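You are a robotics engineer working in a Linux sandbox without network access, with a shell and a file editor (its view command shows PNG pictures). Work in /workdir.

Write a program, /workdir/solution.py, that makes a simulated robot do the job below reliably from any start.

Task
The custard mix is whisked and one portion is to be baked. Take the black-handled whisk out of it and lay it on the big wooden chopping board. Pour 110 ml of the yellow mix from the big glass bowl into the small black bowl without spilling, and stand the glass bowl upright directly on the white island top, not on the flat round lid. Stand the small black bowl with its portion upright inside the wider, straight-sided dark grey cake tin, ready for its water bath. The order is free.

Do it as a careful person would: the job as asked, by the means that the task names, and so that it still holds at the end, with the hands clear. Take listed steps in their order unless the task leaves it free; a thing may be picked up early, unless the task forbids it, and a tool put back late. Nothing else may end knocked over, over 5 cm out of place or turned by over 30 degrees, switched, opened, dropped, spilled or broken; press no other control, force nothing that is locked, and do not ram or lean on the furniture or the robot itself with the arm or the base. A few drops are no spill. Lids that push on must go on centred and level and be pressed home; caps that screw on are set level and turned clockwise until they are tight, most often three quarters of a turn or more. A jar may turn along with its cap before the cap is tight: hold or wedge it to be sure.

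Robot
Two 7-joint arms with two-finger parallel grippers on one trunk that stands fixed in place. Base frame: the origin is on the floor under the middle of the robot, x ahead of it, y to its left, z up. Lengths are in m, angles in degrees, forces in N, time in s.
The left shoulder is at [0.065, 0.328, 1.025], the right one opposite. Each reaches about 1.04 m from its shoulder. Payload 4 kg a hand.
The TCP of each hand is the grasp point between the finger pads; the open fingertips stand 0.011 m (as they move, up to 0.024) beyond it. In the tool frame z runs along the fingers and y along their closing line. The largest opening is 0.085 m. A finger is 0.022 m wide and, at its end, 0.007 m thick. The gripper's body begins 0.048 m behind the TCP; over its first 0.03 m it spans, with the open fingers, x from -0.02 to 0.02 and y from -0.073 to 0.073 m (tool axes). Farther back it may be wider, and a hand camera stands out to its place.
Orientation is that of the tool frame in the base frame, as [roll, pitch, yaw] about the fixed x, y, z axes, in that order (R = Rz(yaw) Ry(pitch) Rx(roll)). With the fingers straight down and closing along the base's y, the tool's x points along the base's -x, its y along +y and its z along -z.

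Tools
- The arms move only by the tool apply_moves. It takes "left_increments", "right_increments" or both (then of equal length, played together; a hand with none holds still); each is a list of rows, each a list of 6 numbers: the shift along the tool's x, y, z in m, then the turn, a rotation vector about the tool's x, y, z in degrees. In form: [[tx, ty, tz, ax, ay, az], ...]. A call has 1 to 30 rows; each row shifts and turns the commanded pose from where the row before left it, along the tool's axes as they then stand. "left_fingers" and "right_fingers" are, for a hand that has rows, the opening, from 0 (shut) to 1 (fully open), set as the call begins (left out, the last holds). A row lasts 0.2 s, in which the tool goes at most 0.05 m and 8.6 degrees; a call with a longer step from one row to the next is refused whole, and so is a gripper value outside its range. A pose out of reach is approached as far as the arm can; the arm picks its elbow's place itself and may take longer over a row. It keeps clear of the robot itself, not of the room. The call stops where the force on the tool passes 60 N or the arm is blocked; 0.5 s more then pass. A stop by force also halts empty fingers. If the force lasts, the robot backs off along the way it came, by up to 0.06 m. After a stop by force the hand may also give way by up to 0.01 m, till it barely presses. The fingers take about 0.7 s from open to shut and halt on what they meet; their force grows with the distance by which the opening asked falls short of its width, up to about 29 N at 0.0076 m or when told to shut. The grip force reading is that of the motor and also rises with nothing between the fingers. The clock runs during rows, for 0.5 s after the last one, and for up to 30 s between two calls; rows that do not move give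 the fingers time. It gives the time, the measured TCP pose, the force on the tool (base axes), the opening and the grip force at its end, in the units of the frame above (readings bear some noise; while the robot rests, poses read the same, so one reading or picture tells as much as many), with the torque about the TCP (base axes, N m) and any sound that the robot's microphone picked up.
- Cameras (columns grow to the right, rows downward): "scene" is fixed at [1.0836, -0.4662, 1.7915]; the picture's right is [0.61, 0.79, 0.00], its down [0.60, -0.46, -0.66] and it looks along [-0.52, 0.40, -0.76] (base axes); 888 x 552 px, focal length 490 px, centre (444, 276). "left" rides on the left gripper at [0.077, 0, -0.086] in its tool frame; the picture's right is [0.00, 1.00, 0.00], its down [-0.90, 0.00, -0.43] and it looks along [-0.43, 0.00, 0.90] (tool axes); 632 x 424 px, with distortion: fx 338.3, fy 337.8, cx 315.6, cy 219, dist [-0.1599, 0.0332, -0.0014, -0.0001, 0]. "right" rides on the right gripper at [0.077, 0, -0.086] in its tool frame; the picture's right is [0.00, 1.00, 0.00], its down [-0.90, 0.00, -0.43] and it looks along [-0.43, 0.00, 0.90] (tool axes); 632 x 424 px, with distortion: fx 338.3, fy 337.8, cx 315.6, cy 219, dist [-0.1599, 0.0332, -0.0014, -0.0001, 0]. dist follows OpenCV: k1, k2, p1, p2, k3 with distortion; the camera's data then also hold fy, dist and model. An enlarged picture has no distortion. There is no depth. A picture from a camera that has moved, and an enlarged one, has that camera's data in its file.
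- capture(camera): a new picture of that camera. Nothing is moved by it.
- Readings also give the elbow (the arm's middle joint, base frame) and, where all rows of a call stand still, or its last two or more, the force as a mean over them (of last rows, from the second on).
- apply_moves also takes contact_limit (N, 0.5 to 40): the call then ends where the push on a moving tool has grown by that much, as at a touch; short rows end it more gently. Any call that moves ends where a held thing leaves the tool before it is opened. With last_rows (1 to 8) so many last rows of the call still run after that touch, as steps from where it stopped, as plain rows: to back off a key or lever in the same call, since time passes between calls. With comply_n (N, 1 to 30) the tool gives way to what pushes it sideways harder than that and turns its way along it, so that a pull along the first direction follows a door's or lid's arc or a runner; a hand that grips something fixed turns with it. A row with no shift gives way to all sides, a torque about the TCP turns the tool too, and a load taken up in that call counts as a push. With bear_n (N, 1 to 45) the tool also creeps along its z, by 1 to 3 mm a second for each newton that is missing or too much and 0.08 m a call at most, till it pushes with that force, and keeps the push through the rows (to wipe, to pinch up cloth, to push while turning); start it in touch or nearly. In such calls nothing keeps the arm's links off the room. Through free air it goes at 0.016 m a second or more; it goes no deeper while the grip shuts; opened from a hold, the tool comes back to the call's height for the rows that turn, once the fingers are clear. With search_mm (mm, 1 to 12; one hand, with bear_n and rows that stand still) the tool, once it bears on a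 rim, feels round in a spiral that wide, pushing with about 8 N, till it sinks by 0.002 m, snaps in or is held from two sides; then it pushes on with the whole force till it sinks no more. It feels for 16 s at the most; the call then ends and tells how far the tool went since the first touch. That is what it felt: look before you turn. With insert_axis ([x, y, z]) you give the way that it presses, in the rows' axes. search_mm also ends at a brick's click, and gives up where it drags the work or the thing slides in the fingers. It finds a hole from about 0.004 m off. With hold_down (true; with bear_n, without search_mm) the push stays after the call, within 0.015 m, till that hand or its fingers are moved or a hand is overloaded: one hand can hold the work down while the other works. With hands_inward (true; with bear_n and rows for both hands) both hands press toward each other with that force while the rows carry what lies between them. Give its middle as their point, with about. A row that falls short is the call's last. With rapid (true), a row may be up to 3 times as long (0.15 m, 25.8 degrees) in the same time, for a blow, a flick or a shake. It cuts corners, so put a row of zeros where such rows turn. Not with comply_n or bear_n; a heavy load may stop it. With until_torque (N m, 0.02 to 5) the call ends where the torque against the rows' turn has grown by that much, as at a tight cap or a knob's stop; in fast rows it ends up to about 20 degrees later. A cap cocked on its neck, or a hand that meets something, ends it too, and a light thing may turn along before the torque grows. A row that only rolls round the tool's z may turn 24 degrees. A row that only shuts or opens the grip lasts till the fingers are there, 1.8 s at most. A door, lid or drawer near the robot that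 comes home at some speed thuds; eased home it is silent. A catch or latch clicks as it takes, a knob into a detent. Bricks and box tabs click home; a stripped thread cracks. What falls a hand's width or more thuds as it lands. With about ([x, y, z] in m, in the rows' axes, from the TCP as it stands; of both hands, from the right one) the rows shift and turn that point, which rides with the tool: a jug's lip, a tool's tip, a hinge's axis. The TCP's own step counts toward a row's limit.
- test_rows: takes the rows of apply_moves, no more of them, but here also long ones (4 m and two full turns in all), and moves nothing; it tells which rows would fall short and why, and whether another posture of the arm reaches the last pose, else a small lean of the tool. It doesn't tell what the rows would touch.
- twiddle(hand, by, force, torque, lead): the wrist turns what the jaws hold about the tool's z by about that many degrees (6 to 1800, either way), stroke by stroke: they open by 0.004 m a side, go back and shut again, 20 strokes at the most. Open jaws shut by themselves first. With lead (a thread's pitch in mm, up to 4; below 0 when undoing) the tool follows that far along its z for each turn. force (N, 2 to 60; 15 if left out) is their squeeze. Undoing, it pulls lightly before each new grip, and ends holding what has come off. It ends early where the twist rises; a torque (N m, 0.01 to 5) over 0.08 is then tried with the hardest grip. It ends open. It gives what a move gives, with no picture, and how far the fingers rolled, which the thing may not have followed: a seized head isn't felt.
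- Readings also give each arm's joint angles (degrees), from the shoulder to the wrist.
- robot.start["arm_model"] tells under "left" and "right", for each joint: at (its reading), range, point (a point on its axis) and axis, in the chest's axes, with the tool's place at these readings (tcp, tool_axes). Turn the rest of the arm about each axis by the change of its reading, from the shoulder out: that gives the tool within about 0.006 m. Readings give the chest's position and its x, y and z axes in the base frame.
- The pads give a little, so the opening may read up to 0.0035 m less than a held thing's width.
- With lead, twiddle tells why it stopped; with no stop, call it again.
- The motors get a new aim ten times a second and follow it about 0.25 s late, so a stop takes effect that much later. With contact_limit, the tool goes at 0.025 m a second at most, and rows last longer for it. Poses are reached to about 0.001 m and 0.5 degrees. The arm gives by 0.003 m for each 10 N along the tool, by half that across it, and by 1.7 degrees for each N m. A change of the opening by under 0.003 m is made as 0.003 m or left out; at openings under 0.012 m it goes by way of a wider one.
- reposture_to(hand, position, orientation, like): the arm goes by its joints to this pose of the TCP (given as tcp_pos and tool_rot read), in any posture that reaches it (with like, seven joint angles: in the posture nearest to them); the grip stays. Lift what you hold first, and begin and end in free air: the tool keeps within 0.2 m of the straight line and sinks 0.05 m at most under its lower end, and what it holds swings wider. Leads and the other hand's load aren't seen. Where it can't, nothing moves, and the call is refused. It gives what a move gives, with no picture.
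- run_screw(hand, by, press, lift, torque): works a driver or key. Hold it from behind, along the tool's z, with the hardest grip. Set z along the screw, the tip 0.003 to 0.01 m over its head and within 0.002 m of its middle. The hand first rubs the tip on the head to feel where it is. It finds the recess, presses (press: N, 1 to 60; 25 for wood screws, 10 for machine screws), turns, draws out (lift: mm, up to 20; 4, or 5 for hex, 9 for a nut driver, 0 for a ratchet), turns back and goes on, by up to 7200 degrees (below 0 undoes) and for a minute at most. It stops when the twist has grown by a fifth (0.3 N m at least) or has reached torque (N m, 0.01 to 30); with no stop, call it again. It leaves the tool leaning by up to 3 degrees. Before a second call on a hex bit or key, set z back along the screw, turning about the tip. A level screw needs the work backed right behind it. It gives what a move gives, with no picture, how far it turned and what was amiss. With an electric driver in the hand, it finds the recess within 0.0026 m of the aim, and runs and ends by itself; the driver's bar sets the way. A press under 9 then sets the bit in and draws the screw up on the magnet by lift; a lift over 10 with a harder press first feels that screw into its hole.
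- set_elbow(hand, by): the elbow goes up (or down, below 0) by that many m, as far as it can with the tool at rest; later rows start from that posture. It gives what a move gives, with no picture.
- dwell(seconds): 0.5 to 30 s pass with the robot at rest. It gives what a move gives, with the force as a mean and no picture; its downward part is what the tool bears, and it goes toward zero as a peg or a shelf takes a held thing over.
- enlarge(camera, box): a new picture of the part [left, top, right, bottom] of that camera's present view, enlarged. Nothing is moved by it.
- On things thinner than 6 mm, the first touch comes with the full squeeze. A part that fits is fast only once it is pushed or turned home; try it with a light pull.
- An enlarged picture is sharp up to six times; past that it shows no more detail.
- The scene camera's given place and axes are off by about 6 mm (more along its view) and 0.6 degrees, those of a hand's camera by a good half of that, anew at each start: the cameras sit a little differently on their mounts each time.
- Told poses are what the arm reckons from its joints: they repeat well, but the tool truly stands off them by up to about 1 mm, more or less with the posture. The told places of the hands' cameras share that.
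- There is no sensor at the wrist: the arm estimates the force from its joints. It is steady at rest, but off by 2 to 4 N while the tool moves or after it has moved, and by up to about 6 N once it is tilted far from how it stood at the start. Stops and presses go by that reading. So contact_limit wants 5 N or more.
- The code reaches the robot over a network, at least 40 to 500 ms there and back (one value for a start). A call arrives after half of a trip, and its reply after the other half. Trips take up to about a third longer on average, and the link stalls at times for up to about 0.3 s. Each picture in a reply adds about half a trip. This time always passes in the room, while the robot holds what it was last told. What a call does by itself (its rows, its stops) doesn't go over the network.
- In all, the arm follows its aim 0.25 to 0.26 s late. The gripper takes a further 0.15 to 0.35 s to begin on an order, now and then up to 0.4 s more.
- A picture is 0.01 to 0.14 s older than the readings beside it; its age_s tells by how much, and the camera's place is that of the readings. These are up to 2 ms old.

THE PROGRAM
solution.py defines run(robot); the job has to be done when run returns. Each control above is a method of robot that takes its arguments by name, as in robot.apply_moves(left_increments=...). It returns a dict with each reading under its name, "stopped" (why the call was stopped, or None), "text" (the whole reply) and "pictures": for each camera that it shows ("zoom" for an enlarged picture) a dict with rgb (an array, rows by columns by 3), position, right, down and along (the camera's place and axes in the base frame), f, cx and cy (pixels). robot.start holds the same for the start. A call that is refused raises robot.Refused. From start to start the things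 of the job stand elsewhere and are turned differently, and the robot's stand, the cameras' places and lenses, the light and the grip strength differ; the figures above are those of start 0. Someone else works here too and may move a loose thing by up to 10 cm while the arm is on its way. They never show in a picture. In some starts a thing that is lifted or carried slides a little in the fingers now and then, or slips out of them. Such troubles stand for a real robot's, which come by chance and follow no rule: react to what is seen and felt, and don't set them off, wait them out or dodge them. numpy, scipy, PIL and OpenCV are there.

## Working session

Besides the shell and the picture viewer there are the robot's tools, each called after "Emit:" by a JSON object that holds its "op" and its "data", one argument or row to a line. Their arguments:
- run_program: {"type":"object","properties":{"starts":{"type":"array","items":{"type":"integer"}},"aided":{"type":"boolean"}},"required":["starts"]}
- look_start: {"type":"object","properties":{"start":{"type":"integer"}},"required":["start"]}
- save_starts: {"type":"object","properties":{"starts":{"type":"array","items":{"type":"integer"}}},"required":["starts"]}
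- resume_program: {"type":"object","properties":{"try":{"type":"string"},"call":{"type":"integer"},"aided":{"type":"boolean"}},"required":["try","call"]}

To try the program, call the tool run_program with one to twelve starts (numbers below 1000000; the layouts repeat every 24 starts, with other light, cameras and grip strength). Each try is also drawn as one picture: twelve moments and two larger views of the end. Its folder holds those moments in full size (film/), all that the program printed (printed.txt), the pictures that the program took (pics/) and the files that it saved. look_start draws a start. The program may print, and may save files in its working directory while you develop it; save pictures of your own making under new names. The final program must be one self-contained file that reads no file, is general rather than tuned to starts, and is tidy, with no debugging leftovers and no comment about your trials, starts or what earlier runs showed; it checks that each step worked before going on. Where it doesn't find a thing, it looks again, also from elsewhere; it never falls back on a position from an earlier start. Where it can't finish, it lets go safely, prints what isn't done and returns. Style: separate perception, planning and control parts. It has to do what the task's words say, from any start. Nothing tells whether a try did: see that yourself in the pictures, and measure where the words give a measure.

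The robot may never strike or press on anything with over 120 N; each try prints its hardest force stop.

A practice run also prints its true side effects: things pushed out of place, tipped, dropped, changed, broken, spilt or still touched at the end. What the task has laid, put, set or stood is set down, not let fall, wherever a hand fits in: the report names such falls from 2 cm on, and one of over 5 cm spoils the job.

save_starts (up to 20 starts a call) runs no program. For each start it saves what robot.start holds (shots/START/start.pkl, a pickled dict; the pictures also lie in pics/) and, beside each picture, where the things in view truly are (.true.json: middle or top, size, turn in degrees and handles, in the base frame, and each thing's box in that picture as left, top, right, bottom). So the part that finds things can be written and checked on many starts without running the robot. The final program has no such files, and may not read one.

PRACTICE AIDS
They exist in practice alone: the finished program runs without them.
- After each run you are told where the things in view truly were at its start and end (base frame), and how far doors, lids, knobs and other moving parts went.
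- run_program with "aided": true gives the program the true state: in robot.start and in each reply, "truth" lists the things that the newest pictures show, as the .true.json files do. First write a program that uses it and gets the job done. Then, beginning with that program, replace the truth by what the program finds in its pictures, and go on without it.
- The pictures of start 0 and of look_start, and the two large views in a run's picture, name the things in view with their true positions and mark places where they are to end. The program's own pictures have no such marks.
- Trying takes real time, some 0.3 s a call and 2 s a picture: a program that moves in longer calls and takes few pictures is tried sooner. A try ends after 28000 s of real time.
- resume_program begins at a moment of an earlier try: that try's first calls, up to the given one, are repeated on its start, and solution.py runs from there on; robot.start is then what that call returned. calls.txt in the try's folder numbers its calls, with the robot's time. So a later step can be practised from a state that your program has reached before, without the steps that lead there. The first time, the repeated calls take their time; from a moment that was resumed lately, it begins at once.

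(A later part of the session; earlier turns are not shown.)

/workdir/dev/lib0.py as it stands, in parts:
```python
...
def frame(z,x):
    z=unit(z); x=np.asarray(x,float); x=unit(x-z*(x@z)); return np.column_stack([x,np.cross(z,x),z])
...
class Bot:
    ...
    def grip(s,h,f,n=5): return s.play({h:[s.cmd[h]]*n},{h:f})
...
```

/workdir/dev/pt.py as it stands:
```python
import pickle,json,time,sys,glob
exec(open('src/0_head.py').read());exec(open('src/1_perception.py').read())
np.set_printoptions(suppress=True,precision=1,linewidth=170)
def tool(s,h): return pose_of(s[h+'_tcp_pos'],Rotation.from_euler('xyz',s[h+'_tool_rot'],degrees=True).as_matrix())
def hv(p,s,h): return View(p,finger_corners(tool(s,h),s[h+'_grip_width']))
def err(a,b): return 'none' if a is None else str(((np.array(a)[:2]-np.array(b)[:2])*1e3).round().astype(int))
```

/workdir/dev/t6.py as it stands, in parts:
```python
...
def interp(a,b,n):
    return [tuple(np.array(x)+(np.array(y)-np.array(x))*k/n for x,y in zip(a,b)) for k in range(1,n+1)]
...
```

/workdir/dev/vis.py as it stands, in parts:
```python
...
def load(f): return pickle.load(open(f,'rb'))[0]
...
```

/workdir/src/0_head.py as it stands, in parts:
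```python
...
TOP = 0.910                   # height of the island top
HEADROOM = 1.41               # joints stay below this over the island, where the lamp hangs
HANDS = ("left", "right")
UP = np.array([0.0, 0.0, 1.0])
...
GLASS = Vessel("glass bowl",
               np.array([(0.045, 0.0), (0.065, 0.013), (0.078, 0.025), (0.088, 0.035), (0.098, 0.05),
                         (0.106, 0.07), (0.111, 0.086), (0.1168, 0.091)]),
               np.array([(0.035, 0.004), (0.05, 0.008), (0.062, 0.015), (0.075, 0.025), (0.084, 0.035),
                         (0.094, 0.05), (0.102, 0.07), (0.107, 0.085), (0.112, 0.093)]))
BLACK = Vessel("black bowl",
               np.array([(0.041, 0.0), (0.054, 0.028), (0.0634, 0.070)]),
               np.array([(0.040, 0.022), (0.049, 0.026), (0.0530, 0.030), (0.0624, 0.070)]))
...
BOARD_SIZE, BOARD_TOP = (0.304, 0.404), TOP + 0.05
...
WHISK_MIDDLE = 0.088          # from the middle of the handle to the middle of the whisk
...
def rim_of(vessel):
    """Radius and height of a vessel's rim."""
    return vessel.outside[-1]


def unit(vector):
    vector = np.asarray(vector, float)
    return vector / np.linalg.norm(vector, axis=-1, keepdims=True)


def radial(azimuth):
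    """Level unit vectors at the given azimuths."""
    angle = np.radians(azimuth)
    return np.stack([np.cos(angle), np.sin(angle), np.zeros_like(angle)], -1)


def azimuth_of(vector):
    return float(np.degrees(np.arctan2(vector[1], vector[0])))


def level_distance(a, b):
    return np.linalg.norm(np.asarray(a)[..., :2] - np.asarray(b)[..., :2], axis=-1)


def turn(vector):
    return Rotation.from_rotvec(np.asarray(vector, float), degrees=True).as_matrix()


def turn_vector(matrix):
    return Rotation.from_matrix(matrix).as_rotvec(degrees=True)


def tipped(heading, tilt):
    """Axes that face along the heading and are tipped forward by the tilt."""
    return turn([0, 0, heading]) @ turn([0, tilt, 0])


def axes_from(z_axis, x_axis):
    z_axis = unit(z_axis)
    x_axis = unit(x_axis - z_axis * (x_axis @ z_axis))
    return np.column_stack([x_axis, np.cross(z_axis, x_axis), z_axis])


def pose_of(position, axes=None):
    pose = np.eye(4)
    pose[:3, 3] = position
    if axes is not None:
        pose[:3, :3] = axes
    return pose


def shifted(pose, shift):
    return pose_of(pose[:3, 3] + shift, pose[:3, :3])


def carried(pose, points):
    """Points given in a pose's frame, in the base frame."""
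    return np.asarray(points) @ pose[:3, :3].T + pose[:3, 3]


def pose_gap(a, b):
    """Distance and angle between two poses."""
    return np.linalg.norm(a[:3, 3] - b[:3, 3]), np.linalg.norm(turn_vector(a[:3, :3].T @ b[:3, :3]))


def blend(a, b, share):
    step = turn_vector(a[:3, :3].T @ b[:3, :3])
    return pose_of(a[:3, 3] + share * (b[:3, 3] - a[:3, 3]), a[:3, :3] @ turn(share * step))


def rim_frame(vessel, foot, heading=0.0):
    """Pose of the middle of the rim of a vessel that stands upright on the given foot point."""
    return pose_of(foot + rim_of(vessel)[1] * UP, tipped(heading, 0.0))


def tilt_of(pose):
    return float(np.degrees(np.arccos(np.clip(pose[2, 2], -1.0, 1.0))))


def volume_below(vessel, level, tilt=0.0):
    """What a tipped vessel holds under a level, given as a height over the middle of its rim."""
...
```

```bash
cd /workdir; cat > dev/t14.py <<'E'
exec(open('dev/pt.py').read())
C=[l.split() for l in open('runs/006_start0/calls.txt')];C=[(int(c[0]),float(c[1]),c[3]) for c in C if c and c[0].isdigit() and int(c[0])>=40]
kn=[(80,24)];obs=[]
VA={30:11.4,31:51,32:94.5,33:125.3,34:151.7,35:178,36:208,37:232,38:256,39:284,40:305.6}
VB={30:46,31:81,32:116.5,33:144.4,34:173,35:200.5,36:225.6,37:253.4,38:279,39:297.6,40:321.4}
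for i,th in enumerate(range(26,41)):
    T=C[5*i][1];kn+=[(T-1.45,kn[-1][1]),(T-.85,th)]
    if th in VA:
        if th>30: obs.append((C[5*i+1][1]-.05,VA[th]))
        obs.append((C[5*i+3][1]+.1,VB[th]))
kn=np.array(kn);obs=np.array(obs)
ths=np.arange(15,56.);cap=np.array([volume_below(GLASS,-.112*np.sin(np.radians(t)),t) for t in ths])
def sim(p,n):
    V0,Q,off=p;t=np.arange(80,205,.1);c=np.interp(np.interp(t,*kn.T)+off,ths,cap);v=0;out=[]
    for ci in c:
        v+=.1*Q*(max(V0-v-ci,0)/50)**n;out.append(v)
    return t,np.array(out)
for n in(1,1.5,2,2.5,3):
  for N in(9,21):
    f=least_squares(lambda p:np.r_[np.interp(obs[:N,0]-.3,*sim(p,n))-obs[:N,1],(p[2]-3)*1],[470,3,3],loss='soft_l1',f_scale=2)
    print(n,N,f.x,f.fun[:-1])
E
python3 dev/t14.py
```

```text
1 9 [520.2  12.    0.2] [ 0.7  8.  -0.3 -2.1 -3.2 -0.9 -0.3  3.   0.3]
1 21 [534.2   5.6   0.3] [ 1.6  7.2 -1.2 -4.1 -4.6 -3.  -1.3  1.3 -0.2  4.2  0.5  1.6  1.8  3.5 -0.8  4.  -2.9 -0.6  0.5 -0.7 -2.6]
1.5 9 [529.5  10.3   0.2] [ 0.8  8.3 -0.4 -1.9 -3.3 -0.8 -0.3  3.   0.3]
1.5 21 [545.6   5.    0.2] [ 0.9  7.  -1.4 -4.  -4.5 -2.7 -1.2  1.7 -0.   4.5  0.5  1.7  1.8  3.6 -0.9  4.  -3.1 -0.6  0.4 -0.8 -2.8]
2 9 [539.1   7.5   0.2] [ 0.8  8.4 -0.4 -1.9 -3.4 -0.8 -0.3  3.1  0.3]
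2 21 [558.1   3.3   0.2] [ 1.   7.1 -1.4 -3.8 -4.5 -2.6 -1.2  1.7 -0.1  4.5  0.5  1.7  1.7  3.6 -1.   4.  -3.1 -0.6  0.4 -0.7 -2.7]
2.5 9 [548.4   5.    0.2] [ 0.8  8.5 -0.5 -1.8 -3.4 -0.7 -0.4  3.1  0.3]
2.5 21 [570.6   1.9   0.2] [ 1.   7.2 -1.4 -3.8 -4.5 -2.5 -1.2  1.8 -0.1  4.6  0.5  1.7  1.7  3.6 -1.   4.  -3.1 -0.6  0.4 -0.7 -2.7]
3 9 [557.8   3.    0.2] [ 0.8  8.6 -0.5 -1.8 -3.4 -0.7 -0.4  3.1  0.2]
3 21 [583.    1.    0.2] [ 1.   7.3 -1.5 -3.7 -4.5 -2.5 -1.2  1.8 -0.1  4.6  0.4  1.7  1.7  3.6 -1.   4.  -3.1 -0.6  0.4 -0.7 -2.6]/workdir/dev/t14.py:16: RuntimeWarning: overflow encountered in scalar power
  v+=.1*Q*(max(V0-v-ci,0)/50)**n;out.append(v)
```

```bash
cd /workdir; cat > src/2_planning.py <<'E'

# ======================================================================================
# Planning: from places to poses of the hands, and from levels to tilts
# ======================================================================================

TRAVEL = TOP + 0.24           # empty fingers pass over everything at this height
CARRY = TOP + 0.10            # the foot of a carried bowl passes over the others at this height
CAMERA = np.array([0.077, 0.0, -0.086])
SIGHT = unit([-0.24, 0.0, 0.97])              # a line of sight well clear of the fingers, in tool axes
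LIP_SHORT, BELLY_GAP = 0.014, 0.006           # lip short of the black bowl's middle, belly over its rim
LEAST_MARGIN = 6.0                            # to a joint's limit

Pinch = namedtuple("Pinch", "radius depth slope opening")
PINCHES = {GLASS.name: Pinch(0.1075, 0.011, 19.0, 0.45), BLACK.name: Pinch(0.0615, 0.004, 13.0, 0.38)}


class Arm:
    """Kinematic model of one arm."""

    def __init__(self, start, hand):
        model = start["arm_model"][hand]
        chest = pose_of(start["chest position"], np.transpose(start["chest axes"]))
        self.rest, self.limits = np.radians(model["at"]), np.radians(model["range"])
        self.limits[3, 0] = np.radians(15.0)
        self.points = carried(chest, model["point"])
        self.axes = unit(model["axis"]) @ chest[:3, :3].T
        self.tool = chest @ pose_of(model["tcp"], axes_from(model["tool_axes"][2], np.array(model["tool_axes"][0])))
        self.shoulder = self.points[1]

    def forward(self, joints):
        """Pose of the tool, and a point and the direction of each joint's axis."""
        turns = Rotation.from_rotvec(self.axes * (joints - self.rest)[:, None]).as_matrix()
        moved, points, axes = np.eye(4), [], []
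        for point, axis, rotation in zip(self.points, self.axes, turns):
            points.append(carried(moved, point))
            axes.append(moved[:3, :3] @ axis)
            moved = moved @ pose_of(point - rotation @ point, rotation)
        return moved @ self.tool, np.array(points), np.array(axes)

    def solve(self, pose, joints=None):
        """Joint angles that come nearest to a pose, away from their limits."""
        if joints is None:
            joints = np.radians([self.bearing(pose[:3, 3]) * self.axes[0, 2], 20, 0, 90, 0, 50, -40])
        middle, half = self.limits.mean(1), np.ptp(self.limits, axis=1) / 2
        for count in range(50):
            tool, points, axes = self.forward(joints)
            miss = np.append(pose[:3, 3] - tool[:3, 3], 0.3 * np.radians(turn_vector(pose[:3, :3] @ tool[:3, :3].T)))
            jacobian = np.vstack([np.cross(axes, tool[:3, 3] - points).T, 0.3 * axes.T])
            inverse = jacobian.T @ np.linalg.inv(jacobian @ jacobian.T + 1e-4 * np.eye(6))
            inward = -0.25 * ((joints - middle) / half) ** 9 * (count < 40)
            step = inverse @ miss + inward - inverse @ (jacobian @ inward)
            joints = np.clip(joints + step * min(1.0, 0.3 / (np.abs(step).max() + 1e-9)), *self.limits.T)
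            if np.abs(step).max() < 0.003:
                break
        return joints

    def reaches(self, poses):
        """Whether the arm takes these poses one after the other, at ease and under the lamp."""
        joints = None
        for pose in poses:
            joints = self.solve(pose, joints)
            tool, points, _ = self.forward(joints)
            distance, angle = pose_gap(tool, pose)
            margin = np.degrees(np.abs(self.limits - joints[:, None]).min())
            too_high = np.any((points[:, 0] > 0.47) & (points[:, 2] > HEADROOM))
            if distance > 0.002 or angle > 1.0 or margin < LEAST_MARGIN or too_high:
                return False
        return True

    def bearing(self, point):
        return azimuth_of(point - self.shoulder)


def straight(start, goal, stride=0.04, spin=7.0):
    """Poses along a straight line, one for each row."""
    distance, angle = pose_gap(start, goal)
    count = int(max(distance / stride, angle / spin)) + 1
    return [blend(start, goal, (k + 1) / count) for k in range(count)]


def eased(start, goal, stride=0.011, spin=1.7):
    """Like straight, but starting and ending gently."""
    distance, angle = pose_gap(start, goal)
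    count = min(30, int(max(distance / stride, angle / spin)) + 2)
    return [blend(start, goal, (1 - np.cos(np.pi * (k + 1) / count)) / 2) for k in range(count)]


def overhead(start, goal):
    """A path that rises, crosses above everything on the island and comes down to the goal."""
    if level_distance(start[:3, 3], goal[:3, 3]) < 0.02 and pose_gap(start, goal)[1] < 10:
        return straight(start, goal)
    stops = [start, *(shifted(pose, max(0.0, TRAVEL - pose[2, 3]) * UP) for pose in (start, goal)), goal]
    return [pose for a, b in zip(stops, stops[1:]) if not np.allclose(a, b) for pose in straight(a, b)]


def leaning(heading, lean):
    """Tool axes with the fingers down and leaning forward, and the camera in front."""
    return tipped(heading, -lean) @ np.diag([1.0, -1.0, -1.0])


def station(arm):
    """Where a hand waits, out of the way of the other."""
    side = np.sign(arm.shoulder[1])
    return pose_of([0.38, 0.06 + 0.32 * side, TRAVEL + 0.04], leaning(0.0, 25.0))


def viewpoint(arm, target):
    """A pose from which the hand's camera looks down at a point; None if the arm has none."""
    for lean in (30.0, 15.0, 45.0, 0.0, 60.0):
        axes = leaning(0.5 * arm.bearing(target), lean)
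        sight, mount = axes @ SIGHT, axes @ CAMERA
        distance = max(0.24, (TRAVEL + mount[2] - target[2]) / -sight[2])
        pose = pose_of(target - distance * sight - mount, axes)
        if arm.reaches([pose]):
            return pose
    return None


def survey_points(arm):
    """Points to look at, one after the other, to see all of an arm's side of the island."""
    side = np.sign(arm.shoulder[1])
    return [np.array([x, side * y, TOP + 0.05]) for x, y in
            ((0.5, 0.3), (0.68, 0.34), (0.66, 0.1), (0.5, 0.05), (0.85, 0.15), (0.55, 0.5))]


# ---- the whisk -----------------------------------------------------------------------

def whisk_grip(arm, handle, axis):
    """Pose of the fingers astride the handle, a little toward the wires; None if out of reach."""
    point = handle + 0.02 * axis + 0.004 * UP
    point[2] = max(point[2], TOP + 0.027)
    facing = axis if axis @ radial(0.5 * arm.bearing(point)) > 0 else -axis
    for lean in (0.0, 10.0, 20.0, 30.0):
        pose = pose_of(point, leaning(azimuth_of(facing), lean))
        if arm.reaches([shifted(pose, 0.06 * UP), pose]):
            return pose
    return None


def with_wires_raised(grip, axis):
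    """Tool axes that bring the whisk just past level, since it droops in the fingers."""
    slope = np.degrees(np.arcsin(-axis[2]))
    return turn(unit(np.cross(axis, UP)) * (slope + 4.0)) @ grip[:3, :3]


def whisk_lay(arm, axes, axis, board):
    """Pose of the hand that lays the whisk slantwise across the middle of the board; or None."""
    slants = azimuth_of(board[:3, 0]) + np.array([-55.0, 55.0, 125.0, -125.0])
    swings = (slants - azimuth_of(axis) + 180.0) % 360.0 - 180.0
    for swing in sorted(swings, key=lambda angle: abs(azimuth_of(turn(angle * UP) @ axes[:, 0]) + 20.0)):
        point = board[:3, 3] - (WHISK_MIDDLE - 0.02) * radial(azimuth_of(axis) + swing)
        pose = pose_of(point + 0.026 * UP, turn(swing * UP) @ axes)
        if arm.reaches([shifted(pose, (TRAVEL - pose[2, 3]) * UP), pose]):
            return pose
    return None


def lies_on(board, handle, axis):
    ends = carried(np.linalg.inv(board), handle + np.array([[-0.035], [0.2]]) * axis)
    return np.all(np.abs(ends[:, :2]) < np.array(BOARD_SIZE) / 2) and abs(handle[2] - BOARD_TOP - 0.015) < 0.025


# ---- the bowls -----------------------------------------------------------------------

def rim_grip(vessel, azimuth, lean):
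    """Pose of a hand that pinches the wall at an azimuth, leaning along the rim; in the rim's frame."""
    pinch = PINCHES[vessel.name]
    out, slope, lean = radial(azimuth), np.radians(pinch.slope), np.radians(lean)
    down = -UP * np.cos(slope) - out * np.sin(slope)
    ahead = np.cross(out, UP) * np.sign(azimuth)
    return pose_of(pinch.radius * out - pinch.depth * UP,
                   axes_from(down * np.cos(lean) + ahead * np.sin(lean), ahead))


def off_the_rim(vessel, rim, grip, distance=0.05):
    """The hand's pose drawn back along the wall until its fingertips are over the rim."""
    slope = np.radians(PINCHES[vessel.name].slope)
    back = UP * np.cos(slope) + unit(grip[:3, 3] * [1, 1, 0]) * np.sin(slope)
    return rim @ shifted(grip, distance * back)


GLASS_GRIPS = {"left": rim_grip(GLASS, 105.0, 45.0), "right": rim_grip(GLASS, -105.0, 45.0)}


def can_hold_glass(arms, rims):
    """Whether both hands can hold the glass bowl in these poses, clear of the robot itself."""
    columns = [np.zeros(3), *(arm.shoulder for arm in arms.values())]
    return (min(level_distance(rim[:3, 3], column) for rim in rims for column in columns) > 0.21
            and all(arms[hand].reaches([rim @ GLASS_GRIPS[hand] for rim in rims]) for hand in HANDS))


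def glass_heading(arms, foot):
    """Which way the hands face when they take up or put down the glass bowl there; or None."""
    for heading in (0.0, 15.0, -15.0, 30.0, -30.0):
        if can_hold_glass(arms, [rim_frame(GLASS, foot + rise * UP, heading) for rise in (CARRY - TOP, 0.0)]):
            return heading
    return None


def pouring_pose(bowl, heading, tilt):
    """Pose of the glass bowl's rim when its lip is over the black bowl that has this foot point."""
    axes = tipped(heading, tilt)
    front = np.insert(GLASS.outside - [0.0, rim_of(GLASS)[1]], 1, 0.0, axis=1) @ axes.T
    middle = bowl - LIP_SHORT * radial(heading) - front[-1]
    middle[2] = bowl[2] + rim_of(BLACK)[1] + BELLY_GAP - front[:, 2].min()
    return pose_of(middle, axes)


def pouring_heading(arms, bowl, steepest):
    """Which way to pour into the black bowl, tipping up to the given tilt; or None."""
    for heading in (0.0, 15.0, 30.0, -15.0, 45.0, -30.0, 60.0):
        if can_hold_glass(arms, [pouring_pose(bowl, heading, tilt) for tilt in (15.0, 28.0, steepest)]):
            return heading
    return None
E
cat > dev/t15.py <<'E'
exec(open('dev/pt.py').read());exec(open('src/2_planning.py').read())
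s=pickle.load(open('shots/0/start.pkl','rb'));arms={h:Arm(s,h) for h in HANDS}
t=time.time()
for st in(38,46):
  print(st,'   y=',*['%4.0f'%(y*100) for y in np.arange(.10,.44,.04)])
  for x in np.arange(.34,.63,.04):
    print('x %.2f  '%x,*['%4s'%(lambda h:'-' if h is None else int(h))(pouring_heading(arms,np.array([x,y,TOP]),st)) for y in np.arange(.10,.44,.04)])
print(time.time()-t)
for x in np.arange(.45,1.0,.07):
    print('x %.2f  '%x,*['%4s'%(lambda h:'-' if h is None else int(h))(glass_heading(arms,np.array([x,y,TOP]))) for y in np.arange(-.3,.35,.1)],'|',*['%4s'%(lambda p:'-' if p is None else round(tilt_of(p@np.diag([1,-1,-1,1]))))(viewpoint(arms['left'],np.array([x,y,TOP+.05]))) for y in np.arange(-.1,.55,.1)])
E
python3 dev/t15.py
```

```text
38    y=   10   14   18   22   26   30   34   38   42
x 0.34      0    0   15   30   30   45   60   60   60
x 0.38      0    0    0    0   15   30   30   45   45
x 0.42      0    0    0    0    0    0    0    0   30
x 0.46      0    0    0    0    0    0    0   15    -
x 0.50      0    0    0    0    0    0    0   30    -
x 0.54      0    0    0    0    0    0   15    -    -
x 0.58      0    0    0    0    0    0    -    -    -
x 0.62      0    0    0    0    0    -    -    -    -
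46    y=   10   14   18   22   26   30   34   38   42
x 0.34      0    0   15   30   30   45   60    -    -
x 0.38      0    0    0    0   15   30   30    -    -
x 0.42      0    0    0    0    0    0    0    -    -
x 0.46      0    0    0    0    0    0   15    -    -
x 0.50      0    0    0    0    0    0    -    -    -
x 0.54      0    0    0    0    0    -    -    -    -
x 0.58      0    0    0    0    0    -    -    -    -
x 0.62      0    0    0    0    -    -    -    -    -
8.139906883239746
x 0.45     15   30  -15    0   15  -30  -15 |   30   30   30   30   30   30   30
x 0.52      0   15    0    0    0  -15    0 |   30   30   30   30   30   30   30
x 0.59      0    0    0    0    0    0    0 |   30   30   30   30   30   30   30
x 0.66      0    0    0    0    0    0    0 |   30   30   30   30   30   30   30
x 0.73      0    0    0    0    0    0    0 |   45   45   30   30   30   30   30
x 0.80      -    0    0    0    0    0    - |   45   45   45   45   45   45   45
x 0.87      -    -    0    0    0    -    - |   45   45   45   45   45   45   45
x 0.94      -    -    -    0    -    -    - |   45   45   45   45   45   45   45
```

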